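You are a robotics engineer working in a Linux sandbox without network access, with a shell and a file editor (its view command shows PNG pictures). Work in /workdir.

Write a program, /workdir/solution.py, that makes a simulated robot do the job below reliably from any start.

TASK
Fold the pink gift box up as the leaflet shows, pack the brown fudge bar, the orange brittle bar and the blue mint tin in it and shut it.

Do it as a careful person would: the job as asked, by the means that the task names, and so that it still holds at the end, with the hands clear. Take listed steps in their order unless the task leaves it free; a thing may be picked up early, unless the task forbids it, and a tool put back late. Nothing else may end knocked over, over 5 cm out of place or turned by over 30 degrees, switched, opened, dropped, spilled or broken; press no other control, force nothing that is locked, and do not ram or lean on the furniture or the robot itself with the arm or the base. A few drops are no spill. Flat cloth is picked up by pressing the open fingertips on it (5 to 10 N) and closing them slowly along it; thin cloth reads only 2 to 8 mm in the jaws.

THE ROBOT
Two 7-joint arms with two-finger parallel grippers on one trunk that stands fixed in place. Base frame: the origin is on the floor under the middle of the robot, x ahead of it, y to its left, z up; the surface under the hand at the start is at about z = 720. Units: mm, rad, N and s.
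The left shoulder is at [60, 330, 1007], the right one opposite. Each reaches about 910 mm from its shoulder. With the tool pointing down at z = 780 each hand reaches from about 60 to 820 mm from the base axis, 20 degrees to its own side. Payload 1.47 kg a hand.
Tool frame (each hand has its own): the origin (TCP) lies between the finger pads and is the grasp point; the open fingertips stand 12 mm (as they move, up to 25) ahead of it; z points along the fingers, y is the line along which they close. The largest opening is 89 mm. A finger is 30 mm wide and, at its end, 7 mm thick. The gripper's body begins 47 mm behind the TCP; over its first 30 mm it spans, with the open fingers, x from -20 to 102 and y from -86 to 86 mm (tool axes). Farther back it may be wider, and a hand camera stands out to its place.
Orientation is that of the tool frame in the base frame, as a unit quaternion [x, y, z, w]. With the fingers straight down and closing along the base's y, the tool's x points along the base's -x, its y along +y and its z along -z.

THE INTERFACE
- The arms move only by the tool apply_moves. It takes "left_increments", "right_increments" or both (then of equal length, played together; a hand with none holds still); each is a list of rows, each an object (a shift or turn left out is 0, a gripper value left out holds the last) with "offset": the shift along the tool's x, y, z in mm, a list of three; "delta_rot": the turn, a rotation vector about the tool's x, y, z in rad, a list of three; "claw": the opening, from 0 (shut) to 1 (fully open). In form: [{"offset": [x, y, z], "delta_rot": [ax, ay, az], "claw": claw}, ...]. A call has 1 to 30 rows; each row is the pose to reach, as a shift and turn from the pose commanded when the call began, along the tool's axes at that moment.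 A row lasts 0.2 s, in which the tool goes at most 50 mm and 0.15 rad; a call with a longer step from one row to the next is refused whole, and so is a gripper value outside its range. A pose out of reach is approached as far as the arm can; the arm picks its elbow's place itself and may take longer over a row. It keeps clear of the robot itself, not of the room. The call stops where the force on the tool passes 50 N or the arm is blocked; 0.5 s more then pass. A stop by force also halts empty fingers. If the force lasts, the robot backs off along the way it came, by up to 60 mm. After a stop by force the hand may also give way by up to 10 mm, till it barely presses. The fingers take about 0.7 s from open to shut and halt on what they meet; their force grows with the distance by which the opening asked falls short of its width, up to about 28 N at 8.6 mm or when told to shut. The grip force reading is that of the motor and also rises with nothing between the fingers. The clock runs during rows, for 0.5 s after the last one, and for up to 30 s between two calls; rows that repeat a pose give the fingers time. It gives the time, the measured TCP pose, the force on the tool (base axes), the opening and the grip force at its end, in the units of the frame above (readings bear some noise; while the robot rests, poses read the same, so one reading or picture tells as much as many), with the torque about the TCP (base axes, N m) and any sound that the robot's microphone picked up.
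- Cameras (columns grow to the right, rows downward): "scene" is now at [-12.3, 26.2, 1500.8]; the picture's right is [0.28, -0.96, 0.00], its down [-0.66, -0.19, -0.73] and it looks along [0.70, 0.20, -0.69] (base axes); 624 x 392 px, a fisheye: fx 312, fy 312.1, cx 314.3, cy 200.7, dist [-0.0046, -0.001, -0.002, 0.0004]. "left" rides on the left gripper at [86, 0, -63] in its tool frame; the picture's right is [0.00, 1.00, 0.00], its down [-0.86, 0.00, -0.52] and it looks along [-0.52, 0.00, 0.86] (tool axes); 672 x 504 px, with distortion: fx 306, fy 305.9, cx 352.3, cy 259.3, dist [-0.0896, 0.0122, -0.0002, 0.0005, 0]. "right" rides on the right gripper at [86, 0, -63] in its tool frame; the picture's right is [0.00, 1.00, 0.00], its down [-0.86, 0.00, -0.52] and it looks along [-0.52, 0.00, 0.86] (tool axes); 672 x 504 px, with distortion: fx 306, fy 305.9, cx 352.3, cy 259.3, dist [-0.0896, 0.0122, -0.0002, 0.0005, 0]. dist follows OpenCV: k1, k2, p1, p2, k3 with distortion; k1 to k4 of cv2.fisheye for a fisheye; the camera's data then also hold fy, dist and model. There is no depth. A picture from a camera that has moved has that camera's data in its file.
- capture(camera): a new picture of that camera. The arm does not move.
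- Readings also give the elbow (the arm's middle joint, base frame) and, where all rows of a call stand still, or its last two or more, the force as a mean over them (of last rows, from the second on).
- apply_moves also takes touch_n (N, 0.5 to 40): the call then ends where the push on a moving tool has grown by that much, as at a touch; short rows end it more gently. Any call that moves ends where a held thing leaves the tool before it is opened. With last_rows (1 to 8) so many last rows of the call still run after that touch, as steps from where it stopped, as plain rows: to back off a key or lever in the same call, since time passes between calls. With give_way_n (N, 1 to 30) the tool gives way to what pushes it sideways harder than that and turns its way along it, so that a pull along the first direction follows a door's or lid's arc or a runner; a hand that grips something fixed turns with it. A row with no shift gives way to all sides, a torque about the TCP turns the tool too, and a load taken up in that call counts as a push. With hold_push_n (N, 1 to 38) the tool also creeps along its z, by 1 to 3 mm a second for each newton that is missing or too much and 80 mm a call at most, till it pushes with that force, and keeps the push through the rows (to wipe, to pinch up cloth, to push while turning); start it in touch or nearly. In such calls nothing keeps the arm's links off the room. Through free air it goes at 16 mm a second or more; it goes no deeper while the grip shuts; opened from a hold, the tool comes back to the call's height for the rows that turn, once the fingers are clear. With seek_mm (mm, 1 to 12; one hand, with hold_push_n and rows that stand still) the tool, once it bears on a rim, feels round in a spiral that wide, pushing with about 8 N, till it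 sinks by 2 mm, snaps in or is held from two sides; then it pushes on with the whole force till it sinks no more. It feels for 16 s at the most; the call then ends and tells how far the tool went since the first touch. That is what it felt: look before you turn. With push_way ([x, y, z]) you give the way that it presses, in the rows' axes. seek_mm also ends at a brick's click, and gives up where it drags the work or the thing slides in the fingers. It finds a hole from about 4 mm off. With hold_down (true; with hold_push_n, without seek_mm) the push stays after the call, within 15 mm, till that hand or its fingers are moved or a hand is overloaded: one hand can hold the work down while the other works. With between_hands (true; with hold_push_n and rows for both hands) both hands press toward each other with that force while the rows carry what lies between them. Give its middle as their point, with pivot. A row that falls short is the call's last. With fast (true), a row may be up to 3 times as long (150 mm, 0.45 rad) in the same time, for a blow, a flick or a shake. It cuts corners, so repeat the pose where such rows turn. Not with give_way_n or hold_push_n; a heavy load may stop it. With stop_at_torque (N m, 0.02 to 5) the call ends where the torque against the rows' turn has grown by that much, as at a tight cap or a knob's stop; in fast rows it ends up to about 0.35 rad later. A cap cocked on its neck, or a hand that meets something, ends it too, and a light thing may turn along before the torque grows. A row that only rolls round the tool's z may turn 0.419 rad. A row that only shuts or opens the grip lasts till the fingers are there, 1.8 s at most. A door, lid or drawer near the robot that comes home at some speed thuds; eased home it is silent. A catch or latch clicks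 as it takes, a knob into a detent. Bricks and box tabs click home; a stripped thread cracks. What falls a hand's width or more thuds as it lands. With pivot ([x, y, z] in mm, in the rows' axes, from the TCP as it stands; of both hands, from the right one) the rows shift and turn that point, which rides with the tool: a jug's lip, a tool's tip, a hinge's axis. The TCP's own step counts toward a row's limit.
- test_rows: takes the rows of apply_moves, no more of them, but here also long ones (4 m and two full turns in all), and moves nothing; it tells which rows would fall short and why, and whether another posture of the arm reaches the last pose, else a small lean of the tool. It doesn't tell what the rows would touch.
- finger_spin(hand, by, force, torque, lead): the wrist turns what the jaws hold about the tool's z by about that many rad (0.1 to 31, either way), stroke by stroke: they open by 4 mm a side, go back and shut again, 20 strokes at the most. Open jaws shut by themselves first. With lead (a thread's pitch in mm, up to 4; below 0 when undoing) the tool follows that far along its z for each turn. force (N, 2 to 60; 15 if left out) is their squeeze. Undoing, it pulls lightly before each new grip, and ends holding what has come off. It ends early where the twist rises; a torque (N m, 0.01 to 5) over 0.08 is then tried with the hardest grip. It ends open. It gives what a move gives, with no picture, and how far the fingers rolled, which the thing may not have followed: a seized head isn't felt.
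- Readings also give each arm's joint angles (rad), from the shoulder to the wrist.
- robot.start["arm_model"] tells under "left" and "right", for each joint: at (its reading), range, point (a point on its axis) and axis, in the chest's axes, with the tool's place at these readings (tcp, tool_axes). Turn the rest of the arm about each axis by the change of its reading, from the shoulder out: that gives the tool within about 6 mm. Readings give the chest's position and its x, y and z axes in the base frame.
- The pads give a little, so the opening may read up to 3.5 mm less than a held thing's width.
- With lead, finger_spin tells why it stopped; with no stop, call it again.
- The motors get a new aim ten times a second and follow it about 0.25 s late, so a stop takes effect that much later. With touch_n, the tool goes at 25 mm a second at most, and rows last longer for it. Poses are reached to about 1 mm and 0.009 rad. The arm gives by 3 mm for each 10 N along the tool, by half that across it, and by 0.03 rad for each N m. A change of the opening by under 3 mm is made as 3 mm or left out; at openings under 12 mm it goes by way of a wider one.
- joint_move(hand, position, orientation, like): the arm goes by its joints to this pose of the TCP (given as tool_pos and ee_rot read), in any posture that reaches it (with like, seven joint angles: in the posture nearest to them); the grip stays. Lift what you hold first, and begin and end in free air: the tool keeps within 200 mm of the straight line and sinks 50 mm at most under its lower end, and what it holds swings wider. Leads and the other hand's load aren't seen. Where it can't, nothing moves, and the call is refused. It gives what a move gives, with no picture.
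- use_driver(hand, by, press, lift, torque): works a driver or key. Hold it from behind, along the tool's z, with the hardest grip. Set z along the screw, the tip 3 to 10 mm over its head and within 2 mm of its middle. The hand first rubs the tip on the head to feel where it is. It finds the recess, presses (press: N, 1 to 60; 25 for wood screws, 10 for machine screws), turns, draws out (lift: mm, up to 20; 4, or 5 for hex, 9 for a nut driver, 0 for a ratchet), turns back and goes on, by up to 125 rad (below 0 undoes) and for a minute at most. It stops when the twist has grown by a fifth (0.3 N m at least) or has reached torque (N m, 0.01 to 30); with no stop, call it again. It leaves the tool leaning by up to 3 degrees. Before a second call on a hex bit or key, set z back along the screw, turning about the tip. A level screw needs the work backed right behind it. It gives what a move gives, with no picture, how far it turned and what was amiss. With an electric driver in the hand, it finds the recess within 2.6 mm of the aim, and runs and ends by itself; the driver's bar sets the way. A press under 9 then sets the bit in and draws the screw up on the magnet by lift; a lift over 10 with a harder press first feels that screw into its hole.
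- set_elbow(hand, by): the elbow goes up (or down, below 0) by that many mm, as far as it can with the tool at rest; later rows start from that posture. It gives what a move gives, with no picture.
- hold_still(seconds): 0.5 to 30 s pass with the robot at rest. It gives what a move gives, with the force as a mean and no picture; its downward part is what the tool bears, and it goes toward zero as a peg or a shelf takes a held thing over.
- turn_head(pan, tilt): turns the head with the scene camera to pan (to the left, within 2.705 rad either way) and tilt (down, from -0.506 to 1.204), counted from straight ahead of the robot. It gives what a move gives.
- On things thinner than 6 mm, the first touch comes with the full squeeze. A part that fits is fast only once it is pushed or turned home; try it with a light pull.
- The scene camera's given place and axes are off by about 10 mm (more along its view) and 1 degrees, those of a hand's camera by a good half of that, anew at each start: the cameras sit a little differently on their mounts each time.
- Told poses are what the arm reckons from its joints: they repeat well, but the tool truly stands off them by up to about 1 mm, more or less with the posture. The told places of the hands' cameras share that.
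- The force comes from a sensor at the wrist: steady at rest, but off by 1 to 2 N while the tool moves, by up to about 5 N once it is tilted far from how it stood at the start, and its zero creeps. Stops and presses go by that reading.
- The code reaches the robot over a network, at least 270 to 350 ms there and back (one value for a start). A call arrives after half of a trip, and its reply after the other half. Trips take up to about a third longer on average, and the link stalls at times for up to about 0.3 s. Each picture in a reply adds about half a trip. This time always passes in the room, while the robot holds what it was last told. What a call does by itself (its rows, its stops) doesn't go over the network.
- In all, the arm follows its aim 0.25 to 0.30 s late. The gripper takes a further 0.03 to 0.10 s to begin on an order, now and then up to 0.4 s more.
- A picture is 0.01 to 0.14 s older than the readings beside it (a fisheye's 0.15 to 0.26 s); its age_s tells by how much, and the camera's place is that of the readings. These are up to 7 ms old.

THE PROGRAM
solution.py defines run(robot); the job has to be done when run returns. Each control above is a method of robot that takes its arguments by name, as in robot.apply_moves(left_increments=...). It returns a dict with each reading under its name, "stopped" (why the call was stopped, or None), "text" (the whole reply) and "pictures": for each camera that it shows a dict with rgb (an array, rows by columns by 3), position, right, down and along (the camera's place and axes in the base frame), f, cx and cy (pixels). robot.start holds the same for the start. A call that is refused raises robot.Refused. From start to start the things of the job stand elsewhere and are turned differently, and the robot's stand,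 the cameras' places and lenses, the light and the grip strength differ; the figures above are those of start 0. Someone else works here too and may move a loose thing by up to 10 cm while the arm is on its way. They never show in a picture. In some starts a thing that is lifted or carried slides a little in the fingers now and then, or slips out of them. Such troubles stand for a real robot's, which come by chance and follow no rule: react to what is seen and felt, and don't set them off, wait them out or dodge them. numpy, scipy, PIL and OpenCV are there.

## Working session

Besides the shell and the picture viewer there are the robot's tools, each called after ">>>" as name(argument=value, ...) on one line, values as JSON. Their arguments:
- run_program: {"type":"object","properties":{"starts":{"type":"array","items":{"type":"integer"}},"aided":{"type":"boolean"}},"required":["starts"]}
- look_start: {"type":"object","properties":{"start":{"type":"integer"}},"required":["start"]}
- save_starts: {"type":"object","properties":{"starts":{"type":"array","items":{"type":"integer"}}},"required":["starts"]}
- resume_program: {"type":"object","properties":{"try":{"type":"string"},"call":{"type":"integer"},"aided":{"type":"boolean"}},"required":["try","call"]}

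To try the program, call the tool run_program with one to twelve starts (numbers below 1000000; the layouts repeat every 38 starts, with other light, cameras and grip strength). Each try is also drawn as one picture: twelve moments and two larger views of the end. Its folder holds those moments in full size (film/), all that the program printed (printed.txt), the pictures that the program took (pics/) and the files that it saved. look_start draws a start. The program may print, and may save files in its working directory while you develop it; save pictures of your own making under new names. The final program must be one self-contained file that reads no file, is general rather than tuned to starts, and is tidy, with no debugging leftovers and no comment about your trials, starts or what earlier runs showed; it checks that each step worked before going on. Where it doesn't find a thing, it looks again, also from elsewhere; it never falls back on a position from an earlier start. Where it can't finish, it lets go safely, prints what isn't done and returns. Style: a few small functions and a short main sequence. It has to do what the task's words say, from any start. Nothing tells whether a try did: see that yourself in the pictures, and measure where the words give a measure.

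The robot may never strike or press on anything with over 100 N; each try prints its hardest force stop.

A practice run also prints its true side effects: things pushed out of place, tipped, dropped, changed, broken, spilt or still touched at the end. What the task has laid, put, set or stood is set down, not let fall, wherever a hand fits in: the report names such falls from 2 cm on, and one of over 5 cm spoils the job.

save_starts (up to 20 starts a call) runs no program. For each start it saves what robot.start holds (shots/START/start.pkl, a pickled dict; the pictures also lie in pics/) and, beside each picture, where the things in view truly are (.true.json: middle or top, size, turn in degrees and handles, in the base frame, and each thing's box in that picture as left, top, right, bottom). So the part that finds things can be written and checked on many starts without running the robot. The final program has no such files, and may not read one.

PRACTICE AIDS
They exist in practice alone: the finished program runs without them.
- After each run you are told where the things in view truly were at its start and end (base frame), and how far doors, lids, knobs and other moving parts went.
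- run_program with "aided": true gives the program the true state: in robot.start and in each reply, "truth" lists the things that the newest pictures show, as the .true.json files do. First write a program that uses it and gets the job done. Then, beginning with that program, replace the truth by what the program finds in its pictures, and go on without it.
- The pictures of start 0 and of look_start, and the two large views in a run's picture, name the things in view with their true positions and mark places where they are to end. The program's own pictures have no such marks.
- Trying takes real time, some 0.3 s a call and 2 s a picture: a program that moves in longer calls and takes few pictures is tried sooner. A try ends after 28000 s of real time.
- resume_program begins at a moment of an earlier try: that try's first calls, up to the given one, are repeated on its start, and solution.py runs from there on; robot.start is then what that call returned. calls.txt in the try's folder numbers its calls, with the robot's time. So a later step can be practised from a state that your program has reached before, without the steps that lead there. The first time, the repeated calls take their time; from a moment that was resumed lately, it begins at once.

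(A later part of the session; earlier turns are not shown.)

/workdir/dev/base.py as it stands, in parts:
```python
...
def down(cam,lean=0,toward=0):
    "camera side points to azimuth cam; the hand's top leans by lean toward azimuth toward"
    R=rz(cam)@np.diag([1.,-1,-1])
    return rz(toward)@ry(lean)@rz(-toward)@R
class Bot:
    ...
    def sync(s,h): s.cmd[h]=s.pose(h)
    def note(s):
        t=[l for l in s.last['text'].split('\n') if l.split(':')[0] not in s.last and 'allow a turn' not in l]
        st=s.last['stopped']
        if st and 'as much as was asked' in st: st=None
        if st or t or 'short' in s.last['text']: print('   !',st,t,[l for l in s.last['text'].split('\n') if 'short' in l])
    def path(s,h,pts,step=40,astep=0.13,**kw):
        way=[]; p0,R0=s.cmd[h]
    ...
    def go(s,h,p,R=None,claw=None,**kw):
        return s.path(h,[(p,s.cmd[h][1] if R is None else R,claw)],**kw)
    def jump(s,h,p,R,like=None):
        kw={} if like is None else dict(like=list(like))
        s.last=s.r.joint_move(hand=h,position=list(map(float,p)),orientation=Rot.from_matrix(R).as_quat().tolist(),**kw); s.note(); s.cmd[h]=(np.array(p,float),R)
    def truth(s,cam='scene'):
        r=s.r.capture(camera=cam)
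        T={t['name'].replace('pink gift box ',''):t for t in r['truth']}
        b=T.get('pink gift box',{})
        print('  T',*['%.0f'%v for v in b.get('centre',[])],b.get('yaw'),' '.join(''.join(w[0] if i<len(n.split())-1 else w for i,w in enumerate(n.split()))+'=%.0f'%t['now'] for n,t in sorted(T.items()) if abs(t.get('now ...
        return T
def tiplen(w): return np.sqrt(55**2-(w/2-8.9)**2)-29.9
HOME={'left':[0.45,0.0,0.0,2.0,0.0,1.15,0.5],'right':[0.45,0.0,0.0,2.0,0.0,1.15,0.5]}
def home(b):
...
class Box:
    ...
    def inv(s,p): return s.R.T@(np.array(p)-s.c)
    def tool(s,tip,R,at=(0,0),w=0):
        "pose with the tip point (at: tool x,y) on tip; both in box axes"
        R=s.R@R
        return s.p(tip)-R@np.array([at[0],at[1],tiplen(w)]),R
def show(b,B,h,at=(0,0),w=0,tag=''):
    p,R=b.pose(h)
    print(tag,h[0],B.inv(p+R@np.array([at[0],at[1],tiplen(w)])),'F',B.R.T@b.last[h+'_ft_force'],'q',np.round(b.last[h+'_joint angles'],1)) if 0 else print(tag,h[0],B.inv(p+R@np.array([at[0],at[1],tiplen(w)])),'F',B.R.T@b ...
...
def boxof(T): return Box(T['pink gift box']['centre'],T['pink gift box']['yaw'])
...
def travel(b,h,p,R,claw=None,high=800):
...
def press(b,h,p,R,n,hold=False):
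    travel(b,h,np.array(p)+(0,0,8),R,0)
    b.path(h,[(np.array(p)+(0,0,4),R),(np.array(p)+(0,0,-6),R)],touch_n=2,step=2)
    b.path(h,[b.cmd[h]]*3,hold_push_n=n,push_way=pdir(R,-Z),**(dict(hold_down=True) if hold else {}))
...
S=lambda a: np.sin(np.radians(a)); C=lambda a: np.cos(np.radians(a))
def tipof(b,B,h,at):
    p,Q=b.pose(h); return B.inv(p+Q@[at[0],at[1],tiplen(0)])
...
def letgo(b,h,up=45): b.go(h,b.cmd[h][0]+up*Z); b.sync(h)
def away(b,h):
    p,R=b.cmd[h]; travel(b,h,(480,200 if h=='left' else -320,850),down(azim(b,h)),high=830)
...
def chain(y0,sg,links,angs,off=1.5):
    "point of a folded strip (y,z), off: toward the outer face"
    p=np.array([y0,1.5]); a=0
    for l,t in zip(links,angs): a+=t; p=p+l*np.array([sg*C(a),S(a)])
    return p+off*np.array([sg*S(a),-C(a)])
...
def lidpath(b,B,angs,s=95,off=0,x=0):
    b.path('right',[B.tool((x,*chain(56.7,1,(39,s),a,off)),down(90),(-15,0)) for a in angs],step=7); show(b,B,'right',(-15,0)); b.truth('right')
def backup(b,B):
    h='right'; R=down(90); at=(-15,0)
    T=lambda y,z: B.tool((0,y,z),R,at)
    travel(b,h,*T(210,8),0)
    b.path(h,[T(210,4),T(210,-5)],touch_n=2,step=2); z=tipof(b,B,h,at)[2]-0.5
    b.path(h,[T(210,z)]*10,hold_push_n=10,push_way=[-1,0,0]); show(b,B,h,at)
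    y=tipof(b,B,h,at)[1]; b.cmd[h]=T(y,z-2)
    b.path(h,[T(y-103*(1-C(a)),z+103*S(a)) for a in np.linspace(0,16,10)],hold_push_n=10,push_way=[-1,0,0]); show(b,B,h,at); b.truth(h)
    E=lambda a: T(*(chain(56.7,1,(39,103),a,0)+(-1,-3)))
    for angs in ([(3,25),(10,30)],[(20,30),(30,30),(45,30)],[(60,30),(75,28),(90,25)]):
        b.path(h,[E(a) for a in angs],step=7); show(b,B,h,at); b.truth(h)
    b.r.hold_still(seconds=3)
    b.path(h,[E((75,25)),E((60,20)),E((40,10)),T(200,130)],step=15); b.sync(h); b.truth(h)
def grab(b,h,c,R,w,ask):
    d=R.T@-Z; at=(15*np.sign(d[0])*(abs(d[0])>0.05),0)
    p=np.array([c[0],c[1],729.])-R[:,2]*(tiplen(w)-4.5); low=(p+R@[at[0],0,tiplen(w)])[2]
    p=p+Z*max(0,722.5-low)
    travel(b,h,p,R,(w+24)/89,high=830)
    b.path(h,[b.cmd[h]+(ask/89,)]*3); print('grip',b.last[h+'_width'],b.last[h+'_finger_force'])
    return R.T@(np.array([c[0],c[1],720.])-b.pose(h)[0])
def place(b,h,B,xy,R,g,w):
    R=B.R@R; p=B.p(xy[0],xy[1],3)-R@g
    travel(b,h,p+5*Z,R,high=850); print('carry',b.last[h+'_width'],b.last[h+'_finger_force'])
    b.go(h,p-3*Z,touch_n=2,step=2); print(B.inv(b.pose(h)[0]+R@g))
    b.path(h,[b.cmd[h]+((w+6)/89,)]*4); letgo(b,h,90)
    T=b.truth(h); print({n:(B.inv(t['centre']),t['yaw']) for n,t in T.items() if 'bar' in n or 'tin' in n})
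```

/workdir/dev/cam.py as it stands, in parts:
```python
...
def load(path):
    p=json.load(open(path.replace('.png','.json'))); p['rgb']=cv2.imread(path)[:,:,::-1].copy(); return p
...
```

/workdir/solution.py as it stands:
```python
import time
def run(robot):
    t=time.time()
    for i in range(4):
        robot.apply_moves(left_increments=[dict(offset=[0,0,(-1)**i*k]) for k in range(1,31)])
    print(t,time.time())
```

```bash
cd /workdir
python - <<'E'
s=open('dev/base.py').read()
a=s.index("def backup"); e=s.index("def grab")
s=s[:a]+'''def backup(b,B):
    h='right'; R=down(90); at=(-15,0)
    T=lambda y,z: B.tool((0,y,z),R,at)
    travel(b,h,*T(210,8),0)
    b.path(h,[T(210,4),T(210,-5)],touch_n=2,step=2); z=tipof(b,B,h,at)[2]-0.5
    b.path(h,[T(210,z)]*10,hold_push_n=9,push_way=[-1,0,0]); show(b,B,h,at)
    y=tipof(b,B,h,at)[1]; b.cmd[h]=T(y,z-2)
    b.path(h,[T(y-110*(1-C(a)),z+110*S(a)) for a in np.linspace(0,22,12)],hold_push_n=9,push_way=[-1,0,0]); show(b,B,h,at); b.truth(h)
    b.path(h,[T(214,34),T(214,5)],step=12); b.sync(h); b.truth(h)
    for pts in ([(205,2),(190,3)],[(183,25),(165,55)],[(135,85),(100,110)],[(60,122),(25,119)]):
        b.path(h,[T(*p) for p in pts],step=8); show(b,B,h,at); b.truth(h)
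    b.r.hold_still(seconds=3)
    b.path(h,[T(60,122),T(110,115),T(175,110),T(200,130)],step=15); b.sync(h); b.truth(h)
'''+s[e:]
s=s.replace("    travel(b,h,p+5*Z,R,high=850); print('carry'","    travel(b,h,p+45*Z,R,high=850); b.go(h,p+5*Z,step=10); print('carry'")
s=s.replace("b.path(h,[b.cmd[h]+((w+6)/89,)]*4); letgo(b,h,90)","b.path(h,[b.cmd[h]+((w+6)/89,)]*4); letgo(b,h,60)")
s=s.replace("if st or t or 'short' in s.last['text']: print('   !',st,t,[l for l in s.last['text'].split('\\n') if 'short' in l])","t+=[l for l in s.last['text'].split('\\n') if 'short' in l or 'sound' in l or 'click' in l]\n        if st or t: print('   !',st,t)")
s=s.replace("sorted(T.items()) if abs(t.get('now',0))>0.5)","sorted(T.items()) if abs(t.get('now',0))>0.5 and not any(k in n for k in HIDE))")
s=s.replace("def tiplen","HIDE=()\ndef tiplen")
open('dev/base.py','w').write(s)
E
cat > dev/t1.py <<'E'
HIDE=('ear','side','top','inner','front')
def spread(b,h,B):
    R=down(270)
    travel(b,h,*B.tool((0,7,30),R),0,high=760); b.go(h,*B.tool((0,7,5.5),R),step=8)
    b.path(h,[B.tool((0,7,5.5),R,w=w)+(w/89,) for w in (8,16,24,30,34,34)]+[B.tool((0,7,5.5),R,w=20)+(20/89,)]*2); letgo(b,h,80)
    T=b.truth(h); print({n:(B.inv(t['centre']),t['yaw']) for n,t in T.items() if 'bar' in n or 'tin' in n})
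def shut(b,B):
    R=down(270,30,270); press(b,'left',*B.tool((0,-53,45),R,(-15,0)),10,hold=True); show(b,B,'left',(-15,0))
    T=lambda y,z: B.tool((0,y,z),down(90),(-15,0))
    travel(b,'right',*T(180,85),0,high=880)
    b.path('right',[T(135,92),T(100,110),T(60,122),T(25,122)],step=10); show(b,B,'right',(-15,0)); b.truth('right')
    for angs,s in (([(88,35),(86,48)],92),([(85,62),(84,72)],92),([(84,80)],91),([(84,88)],90),([(88,88)],90),([(91,89)],90),([(92,91)],90),([(92,94)],90)): lidpath(b,B,angs,s=s,off=1)
    letgo(b,'right',15); b.truth('right'); letgo(b,'right',100); b.truth('right'); letgo(b,'left'); away(b,'left'); away(b,'right'); b.truth()
def run(robot):
    b=Bot(robot)
    B=boxof(b.truth('right'))
    backup(b,B)
    letgo(b,'left',60); away(b,'left'); away(b,'right'); B=boxof(b.truth('left'))
    g=grab(b,'left',(720,130),down(0),38,36); place(b,'left',B,(-38,7),down(270),g,38); away(b,'left')
    g=grab(b,'right',(360,-276),down(5),38,36); place(b,'right',B,(38,7),down(270),g,38); spread(b,'right',B); letgo(b,'right',70)
    g=grab(b,'right',(816,-320),down(0,20,180),52,49); letgo(b,'right',170); place(b,'right',B,(0,3),down(180,20,0),g,52)
    B=boxof(b.truth('right')); letgo(b,'right',100); away(b,'right')
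    shut(b,B)
E
sed -i 's/travel(b,h,p+45\*Z,R,high=850)/travel(b,h,p+45*Z,R,high=900)/' dev/base.py
cat dev/base.py dev/t1.py > solution.py; python -c "import ast;ast.parse(open('solution.py').read())"
```

```text
(no output)
```

>>> resume_program(try="runs/031_start1", call=205, aided=true)

```text
start 1: the program crashed; ended at 560 s after 35 calls; force stops 0; side effects: gift brittle is still touched; picture: runs/033_start1/film.png
truly, at the start (base frame, mm): pink gift box middle [567.0, -147.0, 721.0], turned -163.0 degrees; brown fudge bar middle [399.0, -33.0, 728.0], turned 148.0 degrees; pink gift box inside top [568.0, -149.0, 723.0], turned -163.0 degrees; orange brittle bar middle [360.0, -276.0, 728.0], turned -175.0 degrees; blue mint tin middle [816.0, -320.0, 728.0], turned -125.0 degrees; pink gift box right back ear middle [493.0, -249.0, 721.0], turned to 0.0 degrees (shut 90.0, open 0.0); pink gift box right lid wing middle [524.0, -317.0, 721.0], turned to 0.0 degrees (shut 90.0, open 0.0); pink gift box right side middle [470.0, -177.0, 721.0], turned to -0.0 degrees (shut 90.0, open 0.0); pink gift box lid middle [610.0, -288.0, 721.0], turned to 0.0 degrees (shut 90.0, open 0.0); pink gift box back wall middle [589.0, -220.0, 721.0], turned to 0.0 degrees (shut 90.0, open 0.0); pink gift box right front ear middle [448.0, -103.0, 721.0], turned to -0.0 degrees (shut 90.0, open 0.0); pink gift box lid flap middle [629.0, -352.0, 721.0], turned to 0.0 degrees (shut 90.0, open 0.0); pink gift box inner wall middle [532.0, -31.0, 721.0], turned to 0.0 degrees (shut 90.0, open 0.0); pink gift box wall top middle [538.0, -52.0, 721.0], turned to -0.0 degrees (shut 90.0, open 0.0); pink gift box front wall middle [545.0, -74.0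, 721.0], turned to -0.0 degrees (shut 90.0, open 0.0); pink gift box left front ear middle [641.0, -44.0, 721.0], turned to -0.0 degrees (shut 90.0, open 0.0)
truly, at the end (base frame, mm): pink gift box middle [517.0, -26.0, 722.0], turned -180.0 degrees; brown fudge bar middle [554.0, -32.0, 731.0], turned -90.0 degrees; pink gift box inside top [517.0, -28.0, 723.0], turned -180.0 degrees; orange brittle bar middle [361.0, -275.0, 833.0], turned -175.0 degrees; blue mint tin middle [816.0, -320.0, 728.0], turned -125.0 degrees; pink gift box right lid wing middle [441.0, -171.0, 748.0], turned to 93.8 degrees (shut 90.0, open 0.0); pink gift box lid flap middle [517.0, -216.0, 761.0], turned to 95.9 degrees (shut 90.0, open 0.0); pink gift box wall top middle [517.0, 28.0, 761.0], turned to 80.7 degrees (shut 90.0, open 0.0); pink gift box front wall middle [517.0, 31.0, 741.0], turned to 89.3 degrees (shut 90.0, open 0.0); pink gift box inner wall middle [517.0, 24.0, 742.0], turned to 98.1 degrees (shut 90.0, open 0.0); pink gift box lid middle [517.0, -172.0, 734.0], turned to 14.2 degrees (shut 90.0, open 0.0); pink gift box right back ear middle [458.0, -81.0, 741.0], turned to 85.0 degrees (shut 90.0, open 0.0); pink gift box right side middle [435.0, -26.0, 741.0], turned to 90.7 degrees (shut 90.0, open 0.0); pink gift box back wall middle [517.0, -102.0, 721.0], turned to -0.0 degrees (shut 90.0, open 0.0); pink gift box left lid wing middle [592.0, -170.0, 748.0], turned to 96.7 degrees (shut 90.0, open 0.0); pink gift box left side middle [598.0, -26.0, 741.0], turned to 90.7 degrees (shut 90.0, open 0.0)
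truly, parts that move: pink gift box right back ear turns from 90 (shut) to 0 (open) degrees: 0 at the start, 0 to 85.1 on the way, 85 at the end; pink gift box right lid wing turns from 90 (shut) to 0 (open) degrees: 0 at the start, 0 to 158.7 on the way, 93.8 at the end; pink gift box right side turns from 90 (shut) to 0 (open) degrees: -0 at the start, -0 to 90.8 on the way, 90.7 at the end; pink gift box lid turns from 90 (shut) to 0 (open) degrees: 0 at the start, -0.3 to 33.1 on the way, 14.2 at the end; pink gift box back wall turns from 90 (shut) to 0 (open) degrees: 0 at the start, -0.1 to 8.7 on the way, -0 at the end; pink gift box right front ear turns from 90 (shut) to 0 (open) degrees: -0 at the start, -0 to 89.5 on the way, 89.5 at the end; pink gift box lid flap turns from 90 (shut) to 0 (open) degrees: 0 at the start, 0 to 161.7 on the way, 95.9 at the end; pink gift box inner wall turns from 90 (shut) to 0 (open) degrees: 0 at the start, 0 to 108.8 on the way, 98.1 at the end
  T 519 -29 721 179.0 llwing=97 lflap=96
 r [ -0.3 199.4  -0. ] F [0.8 8.7 3.3] r [ -0.3 192.   41.7] F [0.6 7.7 1.1]  T 519 -29 721 179.0 bwall=9 lid=11 lflap=96 rlwing=94
  T 519 -29 721 179.0 lflap=96 rlwing=94
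 r [  0.1 198.8   2.9] F [ 1.6 11.9  1.1]  T 519 -29 721 179.0 lflap=103 rlwing=94
 r [ -1.7 178.   58.8] F [ 4.5 18.5  9.8]  T 520 -26 721 180.0 lid=33 lflap=122 rlwing=94
 r [ -0.1  99.8 110.9] F [ 0.   0.  -0.5]  T 520 -26 721 180.0 lflap=96
 r [ -0.3  25.  119.8] F [-0.1  0.2 -0.6]  T 520 -26 721 180.0 lid=14
  T 520 -26 721 180.0 lid=14 lflap=96
  T 516 -26 722 -180.0 llwing=97 lid=14 lflap=96 rlwing=94
grip 37.5 6.8
carry 37.5 7.1
[-38.3   6.7   2.8]
  T 517 -26 722 -180.0 llwing=97 lflap=96
{'brown fudge bar': (array([-38.,   6.,  11.]), -90.0), 'orange brittle bar': (array([156., 250.,   8.]), -175.0), 'blue mint tin': (array([-300.,  294.,    8.]), -125.0)}
grip 37.5 7.8
   ! stopped in row 5 (right hand): the arm was blocked (forearm on something outside); the commanded pose is now the measured one []
Traceback (most recent call last):
  File "solution.py", line 266, in run
    g=grab(b,'right',(360,-276),down(5),38,36); place(b,'right',B,(38,7),down(270),g,38); spread(b,'right',B); letgo(b,'right',70)
                                                ~~~~~^^^^^^^^^^^^^^^^^^^^^^^^^^^^^^^^^^^
  File "solution.py", line 243, in place
    travel(b,h,p+45*Z,R,high=900); b.go(h,p+5*Z,step=10); print('carry',b.last[h+'_width'],b.last[h+'_finger_force'])
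    ~~~~~~^^^^^^^^^^^^^^^^^^^^^^^
  File "solution.py", line 93, in travel
    if b.last['stopped']: raise Exception('travel stopped')
                          ^^^^^^^^^^^^^^^^^^^^^^^^^^^^^^^^^
Exception: travel stopped
```

```bash
cat /workdir/runs/033_start1/printed.txt | head -28
```

```text
  T 519 -29 721 179.0 llwing=97 lflap=96
 r [ -0.3 199.4  -0. ] F [0.8 8.7 3.3] r [ -0.3 192.   41.7] F [0.6 7.7 1.1]  T 519 -29 721 179.0 bwall=9 lid=11 lflap=96 rlwing=94
  T 519 -29 721 179.0 lflap=96 rlwing=94
 r [  0.1 198.8   2.9] F [ 1.6 11.9  1.1]  T 519 -29 721 179.0 lflap=103 rlwing=94
 r [ -1.7 178.   58.8] F [ 4.5 18.5  9.8]  T 520 -26 721 180.0 lid=33 lflap=122 rlwing=94
 r [ -0.1  99.8 110.9] F [ 0.   0.  -0.5]  T 520 -26 721 180.0 lflap=96
 r [ -0.3  25.  119.8] F [-0.1  0.2 -0.6]  T 520 -26 721 180.0 lid=14
  T 520 -26 721 180.0 lid=14 lflap=96
  T 516 -26 722 -180.0 llwing=97 lid=14 lflap=96 rlwing=94
grip 37.5 6.8
carry 37.5 7.1
[-38.3   6.7   2.8]
  T 517 -26 722 -180.0 llwing=97 lflap=96
{'brown fudge bar': (array([-38.,   6.,  11.]), -90.0), 'orange brittle bar': (array([156., 250.,   8.]), -175.0), 'blue mint tin': (array([-300.,  294.,    8.]), -125.0)}
grip 37.5 7.8
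   ! stopped in row 5 (right hand): the arm was blocked (forearm on something outside); the commanded pose is now the measured one []
Traceback (most recent call last):
  File "solution.py", line 266, in run
    g=grab(b,'right',(360,-276),down(5),38,36); place(b,'right',B,(38,7),down(270),g,38); spread(b,'right',B); letgo(b,'right',70)
                                                ~~~~~^^^^^^^^^^^^^^^^^^^^^^^^^^^^^^^^^^^
  File "solution.py", line 243, in place
    travel(b,h,p+45*Z,R,high=900); b.go(h,p+5*Z,step=10); print('carry',b.last[h+'_width'],b.last[h+'_finger_force'])
    ~~~~~~^^^^^^^^^^^^^^^^^^^^^^^
  File "solution.py", line 93, in travel
```

```bash
cd /workdir
cat > dev/film.py <<'E'
import cv2,glob,numpy as np,sys
run=sorted(glob.glob('/workdir/runs/%s*'%sys.argv[1]))[0]
f=sorted(glob.glob(run+'/film/*')); f=[f[int(i)] for i in sys.argv[2:]]
ims=[cv2.imread(x) for x in f]
for im,x in zip(ims,f): cv2.putText(im,x.split('/')[-1],(4,16),0,0.5,(0,255,255),1)
if len(ims)%2: ims.append(ims[0]*0)
cv2.imwrite('/workdir/pics/m.png',np.vstack([np.hstack(ims[i:i+2]) for i in range(0,len(ims),2)]))
E
python dev/film.py 033 -2 -1; python - <<'E'
import pickle,numpy as np
np.set_printoptions(precision=3,suppress=True,linewidth=200)
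s=pickle.load(open('/workdir/shots/1/start.pkl','rb'))
print([k for k in s])
print(s['arm_model']['right'])
print(s['arm_model']['left'])
E
```

```text
['stopped', 'text', 'clock', 'left_tool_pos', 'left_ee_rot', 'left_ft_force', 'left_torque', 'left_width', 'left_finger_force', 'left_joint angles', 'left_elbow', 'right_tool_pos', 'right_ee_rot', 'right_ft_force', 'right_torque', 'right_width', 'right_finger_force', 'right_joint angles', 'right_elbow', 'chest position', 'chest axes', 'head pan, tilt', 'pictures', 'arm_model']
{'at': [-0.9526, -0.66043, 0.82449, 2.42863, 0.49655, 1.23726, 2.72167], 'range': [[-3.05433, 3.05433], [-2.02458, 2.05949], [-3.05433, 3.05433], [-0.05236, 3.15905], [-3.05433, 3.05433], [-1.65806, 3.10669], [-3.05433, 3.05433]], 'point': [[60.0, -330.0, 0.0], [60.0, -330.0, 0.0], [-44.2, -183.5, 231.4], [3.5, -184.1, 253.2], [334.6, -291.5, 206.4], [334.6, -291.5, 206.4], [404.2, -322.6, 109.6]], 'axis': [[0.0, 0.0, 1.0], [0.8149, 0.5796, 0.0], [-0.3556, 0.4999, 0.7897], [0.2171, 0.866, -0.4505], [0.8636, -0.3855, -0.325], [0.4077, 0.9131, 0.0001], [0.0024, -0.0009, -1.0]], 'slides': [False, False, False, False, False, False, False], 'tcp': [404.6, -322.7, -40.2], 'tool_axes': [[-1.0, 0.0, -0.0024], [0.0, 1.0, -0.0009], [0.0024, -0.0009, -1.0]]}
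{'at': [0.15656, 0.33022, 0.50964, 1.40412, -0.1604, 1.44793, -2.47837], 'range': [[-3.05433, 3.05433], [-2.02458, 2.05949], [-3.05433, 3.05433], [-0.05236, 3.15905], [-3.05433, 3.05433], [-1.65806, 3.10669], [-3.05433, 3.05433]], 'point': [[60.0, 330.0, 0.0], [60.0, 330.0, 0.0], [153.9, 315.2, 277.2], [192.7, 283.1, 262.3], [475.7, 78.0, 296.4], [475.7, 78.0, 296.4], [535.7, 31.3, 199.4]], 'axis': [[0.0, 0.0, -1.0], [0.1558, 0.9878, 0.0], [-0.3203, 0.0505, -0.946], [0.5919, 0.7904, -0.1582], [-0.7826, 0.6105, 0.1222], [0.6151, 0.7884, 0.0004], [-0.0006, 0.0, 1.0]], 'slides': [False, False, False, False, False, False, False], 'tcp': [535.8, 31.3, 49.6], 'tool_axes': [[-1.0, -0.0007, -0.0006], [-0.0007, 1.0, 0.0], [0.0006, 0.0, -1.0]]}
```

View /workdir/pics/m.png

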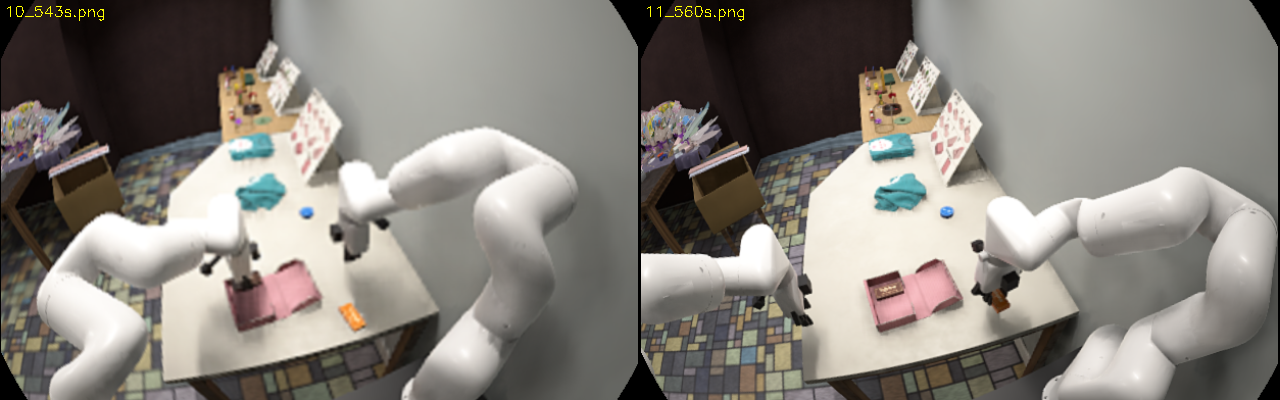

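```bash
cd /workdir
cat >> dev/base.py <<'E'
def fk(m,q):
    "tool place, tool axes, joint points and axes in the chest's axes"
    R=np.eye(3); t=np.zeros(3); P=[]; A=[]
    for p,a,d in zip(np.array(m['point']),np.array(m['axis']),np.array(q)-m['at']):
        P.append(R@p+t); A.append(R@a); Q=Rot.from_rotvec(a*d).as_matrix(); t=t+R@(p-Q@p); R=R@Q
    return R@m['tcp']+t,R@np.array(m['tool_axes']).T,np.array(P),np.array(A)
def ik(m,h,p,R,sw=0):
    s=1 if h=='right' else -1; d=p-R[:,2]*250-m['point'][0]; rad=np.arctan2(d[1],d[0])
    az=np.arctan2(R[1,0],R[0,0])-rad
    q=np.array([s*rad,0.4,sw,1.9,0,1.0,-s*((az+np.pi)%(2*np.pi)-np.pi)]); free=[0,1,3,4,5,6]
    for i in range(60):
        t,Q,P,A=fk(m,q); e=np.r_[(p-t)/300,Rot.from_matrix(R@Q.T).as_rotvec()]
        if np.linalg.norm(e)<2e-3: return q
        J=np.r_[np.cross(A,t-P).T/300,A.T][:,free]
        q[free]+=np.clip(np.linalg.solve(J.T@J+1e-3*np.eye(6),J.T@e),-0.25,0.25)
    return None
MODEL={}
def jtravel(b,h,p,R,claw=None,high=800):
    p=np.array(p,float); p0,R0=b.cmd[h]
    if p0[2]<high: b.path(h,[(np.r_[p0[:2],high],R0,claw)],step=45)
    v=np.r_[p[:2],max(p[2],high)]
    q=ik(MODEL[h],h,v-b.last['chest position'],R)
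    b.jump(h,v,R,q); print('jm',np.round(q,2).tolist(),b.last[h+'_joint angles'],b.last['clock'])
    if b.last['stopped']: raise Exception('jump stopped')
    b.sync(h); b.path(h,[(p,R,claw)],step=40); b.sync(h)
E
python - <<'E'
import pickle,sys,numpy as np
exec(open('/workdir/dev/base.py').read())
np.set_printoptions(precision=2)
s=pickle.load(open('/workdir/shots/1/start.pkl','rb')); s0=pickle.load(open('/workdir/shots/5/start.pkl','rb'))
for h in ('left','right'):
    m=s['arm_model'][h]
    t,Q,P,A=fk(m,s0[h+'_joint angles']); print(t+s0['chest position'],s0[h+'_tool_pos'],P[3]+s0['chest position'],s0[h+'_elbow']); print(Q-Rot.from_quat(s0[h+'_ee_rot']).as_matrix())
c=np.array([0,0,1007.])
for h,p,R in [('right',(360,-276,830),down(5)),('right',(400,-40,745),down(180)),('right',(660,-40,745),down(0)),('right',(816,-320,745),down(0,20,180)),('right',(530,-250,745),down(-90)),('left',(500,-10,745),down(-90,25,90)),('left',(530,110,745),down(90)),('left',(530,0,745),down(90,25,90)),('left',(560,30,760),down(0,35,90)),('right',(480,-55,745),down(180,15,240)),('right',(530,-140,745),down(90,20,270))]:
    for sw in (0,0.3):
        q=ik(s['arm_model'][h],h,np.array(p)-c,R,sw); print(h,p,sw,q,None if q is None else (fk(s['arm_model'][h],q)[2][3]+c).round())
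E
```

```text
[ 445.8   122.49 1001.05] [446.0, 122.4, 1001.1] [  78.4   330.71 1304.21] [78.1, 330.9, 1304.1]
[[-0. -0. -0.]
 [-0.  0.  0.]
 [ 0.  0.  0.]]
[ 339.72 -197.18  974.51] [339.2, -197.0, 974.1] [ -38.93 -383.92 1282.61] [-39.0, -384.1, 1282.9]
[[-0.  0.  0.]
 [ 0. -0. -0.]
 [-0. -0. -0.]]
right (360, -276, 830) 0 [ 0.18 -0.31  0.    2.8  -0.    0.65  0.09] [  20. -337. 1302.]
right (360, -276, 830) 0.3 [-0.1  -0.33  0.3   2.8   0.16  0.66 -0.02] [  15. -310. 1301.]
right (400, -40, 745) 0 [ 0.71  0.35  0.    2.33 -0.    0.46 -2.44] [ 174. -233. 1264.]
right (400, -40, 745) 0.3 [ 0.39  0.37  0.3   2.33 -0.24  0.47 -2.26] [ 195. -258. 1262.]
right (660, -40, 745) 0 [ 0.45  0.95  0.    1.26 -0.    0.93  0.45] [ 302. -213. 1134.]
right (660, -40, 745) 0.3 [ 0.25  0.98  0.3   1.25 -0.31  0.96  0.6 ] [ 319. -247. 1129.]
right (816, -320, 745) 0 [ 0.01  1.07  0.    1.16 -0.01  0.56  0.02] [ 342. -326. 1101.]
right (816, -320, 745) 0.3 [-0.18  1.1   0.3   1.15 -0.43  0.6   0.24] [ 342. -365. 1095.]
right (530, -250, 745) 0 [ 0.17  0.42  0.    2.22 -0.    0.51  1.74] [ 224. -302. 1254.]
right (530, -250, 745) 0.3 [-0.14  0.44  0.3   2.21 -0.25  0.52  1.92] [ 230. -339. 1251.]
left (500, -10, 745) 0 [ 0.6   0.56  0.    2.04  0.92  0.45 -1.79] [ 224.  217. 1228.]
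left (500, -10, 745) 0.3 [ 0.31  0.57  0.3   2.07  0.65  0.35 -1.61] [ 246.  253. 1226.]
left (530, 110, 745) 0 [0.44 0.52 0.   2.05 0.   0.58 2.01] [ 232.  249. 1236.]
left (530, 110, 745) 0.3 [ 0.14  0.54  0.3   2.04 -0.27  0.6   2.2 ] [ 250.  287. 1232.]
left (530, 0, 745) 0 [0.54 0.6  0.   1.96 0.85 0.5  1.37] [ 239.  222. 1219.]
left (530, 0, 745) 0.3 [0.26 0.62 0.3  1.99 0.57 0.4  1.55] [ 260.  260. 1216.]
left (560, 30, 760) 0 [ 0.41  0.61  0.    1.92  1.07  0.64 -0.49] [ 253.  246. 1217.]
left (560, 30, 760) 0.3 [ 0.14  0.63  0.3   1.94  0.87  0.52 -0.38] [ 268.  284. 1215.]
right (480, -55, 745) 0 [ 0.6   0.42  0.    2.29  0.54  0.22 -3.06] [ 199. -235. 1253.]
right (480, -55, 745) 0.3 [ 0.24  0.44  0.3   2.32  0.05  0.17 -2.69] [ 221. -274. 1251.]
right (530, -140, 745) 0 [ 0.31  0.47  0.    2.15  0.71  0.52 -1.89] [ 232. -275. 1244.]
right (530, -140, 745) 0.3 [ 0.01  0.49  0.3   2.17  0.47  0.45 -1.72] [ 242. -313. 1242.]
```

```bash
cd /workdir && python - <<'E'
import pickle
s=open('dev/base.py').read()
m=pickle.load(open('shots/1/start.pkl','rb'))['arm_model']
s=s.replace("MODEL={}","MODEL="+repr(m))
s=s.replace("    b.path(h,[T(214,34),T(214,5)],step=12)","    b.path(h,[T(183,58),T(172,72)],step=6); show(b,B,h,at); b.truth(h)\n    b.path(h,[T(195,55),T(214,34),T(214,5)],step=12)")
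s=s.replace("[(205,2),(190,3)],[(183,25),(165,55)]","[(203,3),(189,4)],[(182,25),(165,55)]")
s=s.replace("    travel(b,h,p,R,(w+24)/89,high=830)\n    b.path(h,[b.cmd[h]+(ask/89,)]*3)","    jtravel(b,h,p+40*Z,R,(w+24)/89,high=880); b.go(h,p,step=15)\n    b.path(h,[b.cmd[h]+(ask/89,)]*3)")
s=s.replace("travel(b,h,p+45*Z,R,high=900)","jtravel(b,h,p+45*Z,R,high=900)")
open('dev/base.py','w').write(s)
t=open('dev/t1.py').read()
t=t.replace("away(b,'left'); away(b,'right'); B=boxof(b.truth('left'))","away(b,'left'); away2(b); B=boxof(b.truth())")
t=t.replace("def shut(","def away2(b): jtravel(b,'right',(480,-310,900),down(-60),high=900)\ndef shut(")
t=t.replace("; letgo(b,'right',70)","").replace("letgo(b,'right',170); ","").replace("letgo(b,'right',100); away(b,'right')\n    shut","away2(b)\n    shut")
open('dev/t1.py','w').write(t)
E
cat dev/base.py dev/t1.py > solution.py; python -c "import ast;ast.parse(open('solution.py').read())"
```

```text
(no output)
```

>>> resume_program(try="runs/031_start1", call=205, aided=true)

```text
start 1: the program ran to its end; ended at 661 s after 105 calls; force stops 3, the hardest at 62 N; side effects: none; picture: runs/034_start1/film.png
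truly, at the start (base frame, mm): pink gift box middle [567.0, -147.0, 721.0], turned -163.0 degrees; brown fudge bar middle [399.0, -33.0, 728.0], turned 148.0 degrees; pink gift box inside top [568.0, -149.0, 723.0], turned -163.0 degrees; orange brittle bar middle [360.0, -276.0, 728.0], turned -175.0 degrees; blue mint tin middle [816.0, -320.0, 728.0], turned -125.0 degrees; pink gift box right back ear middle [493.0, -249.0, 721.0], turned to 0.0 degrees (shut 90.0, open 0.0); pink gift box right lid wing middle [524.0, -317.0, 721.0], turned to 0.0 degrees (shut 90.0, open 0.0); pink gift box right side middle [470.0, -177.0, 721.0], turned to -0.0 degrees (shut 90.0, open 0.0); pink gift box lid middle [610.0, -288.0, 721.0], turned to 0.0 degrees (shut 90.0, open 0.0); pink gift box back wall middle [589.0, -220.0, 721.0], turned to 0.0 degrees (shut 90.0, open 0.0); pink gift box right front ear middle [448.0, -103.0, 721.0], turned to -0.0 degrees (shut 90.0, open 0.0); pink gift box lid flap middle [629.0, -352.0, 721.0], turned to 0.0 degrees (shut 90.0, open 0.0); pink gift box inner wall middle [532.0, -31.0, 721.0], turned to 0.0 degrees (shut 90.0, open 0.0); pink gift box wall top middle [538.0, -52.0, 721.0], turned to -0.0 degrees (shut 90.0, open 0.0); pink gift box front wall middle [545.0, -74.0, 721.0], turned to -0.0 degrees (shut 90.0, open 0.0); pink gift box left front ear middle [641.0, -44.0, 721.0], turned to -0.0 degrees (shut 90.0, open 0.0)
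truly, at the end (base frame, mm): pink gift box middle [526.0, -19.0, 722.0], turned -179.0 degrees; brown fudge bar middle [575.0, -25.0, 731.0], turned -89.0 degrees; pink gift box inside top [526.0, -20.0, 723.0], turned -179.0 degrees; orange brittle bar middle [475.0, -26.0, 731.0], turned -88.0 degrees; blue mint tin middle [525.0, -20.0, 731.0], turned -123.0 degrees; pink gift box wall top middle [525.0, 35.0, 760.0], turned to 95.1 degrees (shut 90.0, open 0.0); pink gift box front wall middle [525.0, 38.0, 741.0], turned to 89.3 degrees (shut 90.0, open 0.0); pink gift box inner wall middle [525.0, 31.0, 741.0], turned to 83.8 degrees (shut 90.0, open 0.0); pink gift box lid middle [527.0, -98.0, 803.0], turned to 41.1 degrees (shut 90.0, open 0.0); pink gift box right lid wing middle [451.0, -86.0, 805.0], turned to 93.8 degrees (shut 90.0, open 0.0); pink gift box lid flap middle [527.0, -82.0, 853.0], turned to 94.7 degrees (shut 90.0, open 0.0); pink gift box right side middle [445.0, -20.0, 741.0], turned to 90.7 degrees (shut 90.0, open 0.0); pink gift box back wall middle [527.0, -88.0, 737.0], turned to 50.6 degrees (shut 90.0, open 0.0); pink gift box right back ear middle [468.0, -74.0, 741.0], turned to 87.1 degrees (shut 90.0, open 0.0); pink gift box left lid wing middle [602.0, -83.0, 805.0], turned to 96.7 degrees (shut 90.0, open 0.0); pink gift box left side middle [607.0, -17.0, 741.0], turned to 90.7 degrees (shut 90.0, open 0.0)
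truly, parts that move: pink gift box right back ear turns from 90 (shut) to 0 (open) degrees: 0 at the start, 0 to 93 on the way, 87.1 at the end; pink gift box right lid wing turns from 90 (shut) to 0 (open) degrees: 0 at the start, 0 to 93.8 on the way, 93.8 at the end; pink gift box right side turns from 90 (shut) to 0 (open) degrees: -0 at the start, -0 to 90.7 on the way, 90.7 at the end; pink gift box lid turns from 90 (shut) to 0 (open) degrees: 0 at the start, 0 to 72.9 on the way, 41.1 at the end; pink gift box back wall turns from 90 (shut) to 0 (open) degrees: 0 at the start, 0 to 90.9 on the way, 50.6 at the end; pink gift box right front ear turns from 90 (shut) to 0 (open) degrees: -0 at the start, -0 to -0 on the way, -0 at the end; pink gift box lid flap turns from 90 (shut) to 0 (open) degrees: 0 at the start, 0 to 96.2 on the way, 94.7 at the end; pink gift box inner wall turns from 90 (shut) to 0 (open) degrees: 0 at the start, 0 to 98.1 on the way, 83.8 at the end
ap=96 rlwing=94
{'brown fudge bar': (array([-50.,   7.,  11.]), -90.0), 'orange brittle bar': (array([50.,  7., 11.]), -90.0), 'blue mint tin': (array([-301.,  293.,    8.]), -125.0)}
jm [0.01, 0.83, 0.0, 1.19, -0.01, 0.77, 0.02] [0.014, 0.838, -0.002, 1.178, -0.003, 0.782, 0.014] 597.9
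grip 52.1 18.0
jm [0.64, 0.15, 0.0, 2.16, -0.38, 0.58, 0.93] [0.602, 0.152, 0.037, 2.152, -0.386, 0.592, 0.937] 607.5
carry 52.1 17.8
[-0.1  2.3  3. ]
  T 515 -27 721 180.0 bwall=35 lid=26 rlwing=94
{'brown fudge bar': (array([-50.,   7.,  11.]), -90.0), 'orange brittle bar': (array([50.,  7., 11.]), -90.0), 'blue mint tin': (array([-0.,  2., 11.]), -124.0)}
  T 515 -27 721 180.0 bwall=35 lid=26 rlwing=94
jm [0.05, -0.08, 0.0, 2.33, -0.0, 0.89, 1.09] [0.028, -0.079, 0.016, 2.335, 0.007, 0.88, 1.086] 619.7
 l [ -0.4 -52.3  43.4] F [ 4.2 -2.1 11.4] r [  1.3  26.2 121.9] F [ 0.3  1.2 -0.8]  T 516 -28 722 180.0 bwall=75 llwing=97 lid=42 lflap=96 rlwing=94
 r [  0.8  -3.3 107. ] F [ 0.3  1.  -0.2]  T 516 -28 721 180.0 bwall=87 llwing=97 lid=47 lflap=96 rlwing=94
 r [  1.  -22.4  79.1] F [0.3 0.5 0.4]  T 516 -28 721 180.0 bwall=91 llwing=97 lid=64 lflap=96 rlwing=94
 r [  1.  -25.7  67.6] F [1.6 0.8 3. ]  T 516 -28 721 180.0 bwall=91 llwing=97 lid=72 lflap=96 rlwing=94
 r [  0.6 -26.8  65.8] F [10.9  9.4 22.3]  T 516 -27 722 180.0 bwall=91 llwing=97 lid=73 lflap=95 rlwing=94
 r [ -1.9 -28.9  66. ] F [12.1 13.6 32.3]  T 519 -25 722 180.0 bwall=91 llwing=97 lid=73 lflap=95 rlwing=94
   ! stopped in row 1 (right hand): the force on the tool passed its limit at 53 N (the readings are from after the stop); the commanded pose is now the measured one []
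 r [ -2.4 -29.   66.5] F [3.2 3.1 4.5]  T 519 -25 721 180.0 bwall=91 llwing=97 lid=73 lflap=95 rlwing=94
   ! stopped in row 5 (right hand): the force on the tool passed its limit at 56 N (the readings are from after the stop); the commanded pose is now the measured one []
 r [ -8.  -34.7  66.2] F [3.2 2.6 4.2]  T 525 -19 721 -179.0 bwall=91 llwing=97 lid=73 lflap=95 rlwing=94
   ! stopped in row 5 (right hand): the force on the tool passed its limit at 62 N (the readings are from after the stop); the commanded pose is now the measured one []
 r [ -8.9 -35.4  66.2] F [2.6 3.3 4. ]  T 526 -19 721 -179.0 bwall=91 llwing=97 lid=73 lflap=95 rlwing=94
  T 526 -19 722 -179.0 bwall=90 llwing=97 lid=66 lflap=95 rlwing=94
  T 526 -19 722 -179.0 bwall=51 lid=41 lflap=95 rlwing=94
  T 526 -19 722 -179.0 bwall=51 llwing=97 lid=41 lflap=95 rlwing=94
```

```bash
cat /workdir/runs/034_start1/printed.txt | head -38
```

```text
  T 519 -29 721 179.0 llwing=97 lflap=96 rlwing=94
 r [ -0.2 199.4   0.1] F [0.9 8.8 3.3] r [ -0.1 191.8  42.1] F [0.3 7.8 1.2]  T 519 -29 721 179.0 bwall=9 llwing=97 lid=12 lflap=96 rlwing=94
 r [  0.1 170.5  73.2] F [1.1 5.9 2.7]  T 519 -29 721 179.0 bwall=3 lid=40 lflap=96 rlwing=94
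  T 519 -29 721 179.0 llwing=97 lid=15 lflap=96 rlwing=94
 r [  0.  195.3   4.2] F [1.9 8.8 1.8]  T 519 -29 721 179.0 llwing=97 lid=15 lflap=96 rlwing=94
 r [ -0.3 166.8  54.9] F [0.4 2.8 0.5]  T 519 -29 721 179.0 bwall=9 llwing=97 lid=37 lflap=96 rlwing=94
 r [ -0.1 100.8 110.5] F [ 0.1  1.3 -0.7]  T 519 -29 721 179.0 bwall=36 lid=47 lflap=96 rlwing=94
 r [  0.6  26.  119.5] F [ 0.1  1.1 -0.5]  T 519 -29 721 179.0 bwall=69 lid=50 lflap=96 rlwing=94
  T 519 -29 721 179.0 bwall=35 llwing=97 lid=26 lflap=96
jm [0.05, -0.08, 0.0, 2.33, -0.0, 0.89, 1.09] [0.044, -0.077, 0.005, 2.332, -0.005, 0.883, 1.1] 536.9
  T 515 -27 721 180.0 bwall=35 llwing=97 lid=26 lflap=96 rlwing=94
jm [0.29, 0.91, 0.0, 0.94, 0.0, 1.29, 0.29] [0.3, 0.915, -0.01, 0.927, 0.01, 1.304, 0.29] 542.9
grip 37.5 5.8
jm [0.64, 0.54, 0.0, 1.5, 0.0, 1.11, 2.21] [0.644, 0.539, -0.01, 1.497, 0.009, 1.103, 2.199] 553.3
carry 37.5 5.6
[-38.    7.4   2.6]
  T 515 -27 721 180.0 bwall=35 llwing=97 lid=26 lflap=96
{'brown fudge bar': (array([-37.,   7.,  11.]), -90.0), 'orange brittle bar': (array([155., 249.,   8.]), -175.0), 'blue mint tin': (array([-301.,  293.,    8.]), -125.0)}
jm [0.18, -0.45, 0.0, 2.74, -0.0, 0.85, 0.09] [0.175, -0.449, 0.003, 2.74, 0.002, 0.848, 0.089] 566.6
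grip 37.5 7.2
jm [0.62, 0.21, 0.0, 1.98, -0.0, 0.95, -0.95] [0.609, 0.208, 0.01, 1.984, -0.005, 0.949, -0.948] 575.3
carry 37.5 7.4
[38.  7.  3.]
  T 515 -27 721 180.0 bwall=35 lid=26 lflap=96 rlwing=94
{'brown fudge bar': (array([-37.,   7.,  11.]), -90.0), 'orange brittle bar': (array([38.,  7., 11.]), -90.0), 'blue mint tin': (array([-301.,  293.,    8.]), -125.0)}
  T 515 -27 721 180.0 bwall=35 lid=26 lflap=96 rlwing=94
{'brown fudge bar': (array([-50.,   7.,  11.]), -90.0), 'orange brittle bar': (array([50.,  7., 11.]), -90.0), 'blue mint tin': (array([-301.,  293.,    8.]), -125.0)}
jm [0.01, 0.83, 0.0, 1.19, -0.01, 0.77, 0.02] [0.014, 0.838, -0.002, 1.178, -0.003, 0.782, 0.014] 597.9
grip 52.1 18.0
jm [0.64, 0.15, 0.0, 2.16, -0.38, 0.58, 0.93] [0.602, 0.152, 0.037, 2.152, -0.386, 0.592, 0.937] 607.5
carry 52.1 17.8
[-0.1  2.3  3. ]
  T 515 -27 721 180.0 bwall=35 lid=26 rlwing=94
{'brown fudge bar': (array([-50.,   7.,  11.]), -90.0), 'orange brittle bar': (array([50.,  7., 11.]), -90.0), 'blue mint tin': (array([-0.,  2., 11.]), -124.0)}
  T 515 -27 721 180.0 bwall=35 lid=26 rlwing=94
jm [0.05, -0.08, 0.0, 2.33, -0.0, 0.89, 1.09] [0.028, -0.079, 0.016, 2.335, 0.007, 0.88, 1.086] 619.7
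 l [ -0.4 -52.3  43.4] F [ 4.2 -2.1 11.4] r [  1.3  26.2 121.9] F [ 0.3  1.2 -0.8]  T 516 -28 722 180.0 bwall=75 llwing=97 lid=42 lflap=96 rlwing=94
 r [  0.8  -3.3 107. ] F [ 0.3  1.  -0.2]  T 516 -28 721 180.0 bwall=87 llwing=97 lid=47 lflap=96 rlwing=94
```

```bash
cd /workdir
cat > dev/t1.py <<'E'
HIDE=('ear','side','front')
def away2(b): jtravel(b,'right',(480,-310,900),down(-60),high=900)
def lidpath(b,B,angs,s,**kw):
    b.path('right',[B.tool((0,*chain(56.7,1,(39,s),a,1)),down(90),(-15,0)) for a in angs],step=5,**kw); show(b,B,'right',(-15,0)); b.truth('right')
def shut(b,B):
    R=down(270,30,270); press(b,'left',*B.tool((0,-47,48.5),R,(-15,0)),10,hold=True); show(b,B,'left',(-15,0))
    T=lambda y,z: B.tool((0,y,z),down(90),(-15,0))
    travel(b,'right',*T(175,80),0,high=880)
    b.path('right',[T(135,88),T(100,105),T(60,118),T(25,120)],step=10); show(b,B,'right',(-15,0)); b.truth('right')
    lidpath(b,B,[(88,35),(88,48),(88,62)],92)
    for angs in ([(88,72)],[(88,78)],[(88,84)]): lidpath(b,B,angs,90,touch_n=8)
    p,R=b.cmd['left']; b.go('left',p+B.R@[0,-12,0],step=4); show(b,B,'left',(-15,0)); b.truth('right')
    for angs in ([(90,88)],[(91,90)],[(91,93)]): lidpath(b,B,angs,90,touch_n=8)
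    letgo(b,'right',8); b.truth('right'); letgo(b,'right',100); b.truth('right'); letgo(b,'left'); away(b,'left'); away2(b); b.truth()
def run(robot):
    b=Bot(robot)
    B=boxof(b.truth('right'))
    backup(b,B)
    letgo(b,'left',60); B=boxof(b.truth('left'))
    shut(b,B)
E
cat dev/base.py dev/t1.py > solution.py; python -c "import ast;ast.parse(open('solution.py').read())"
```

```text
(no output)
```

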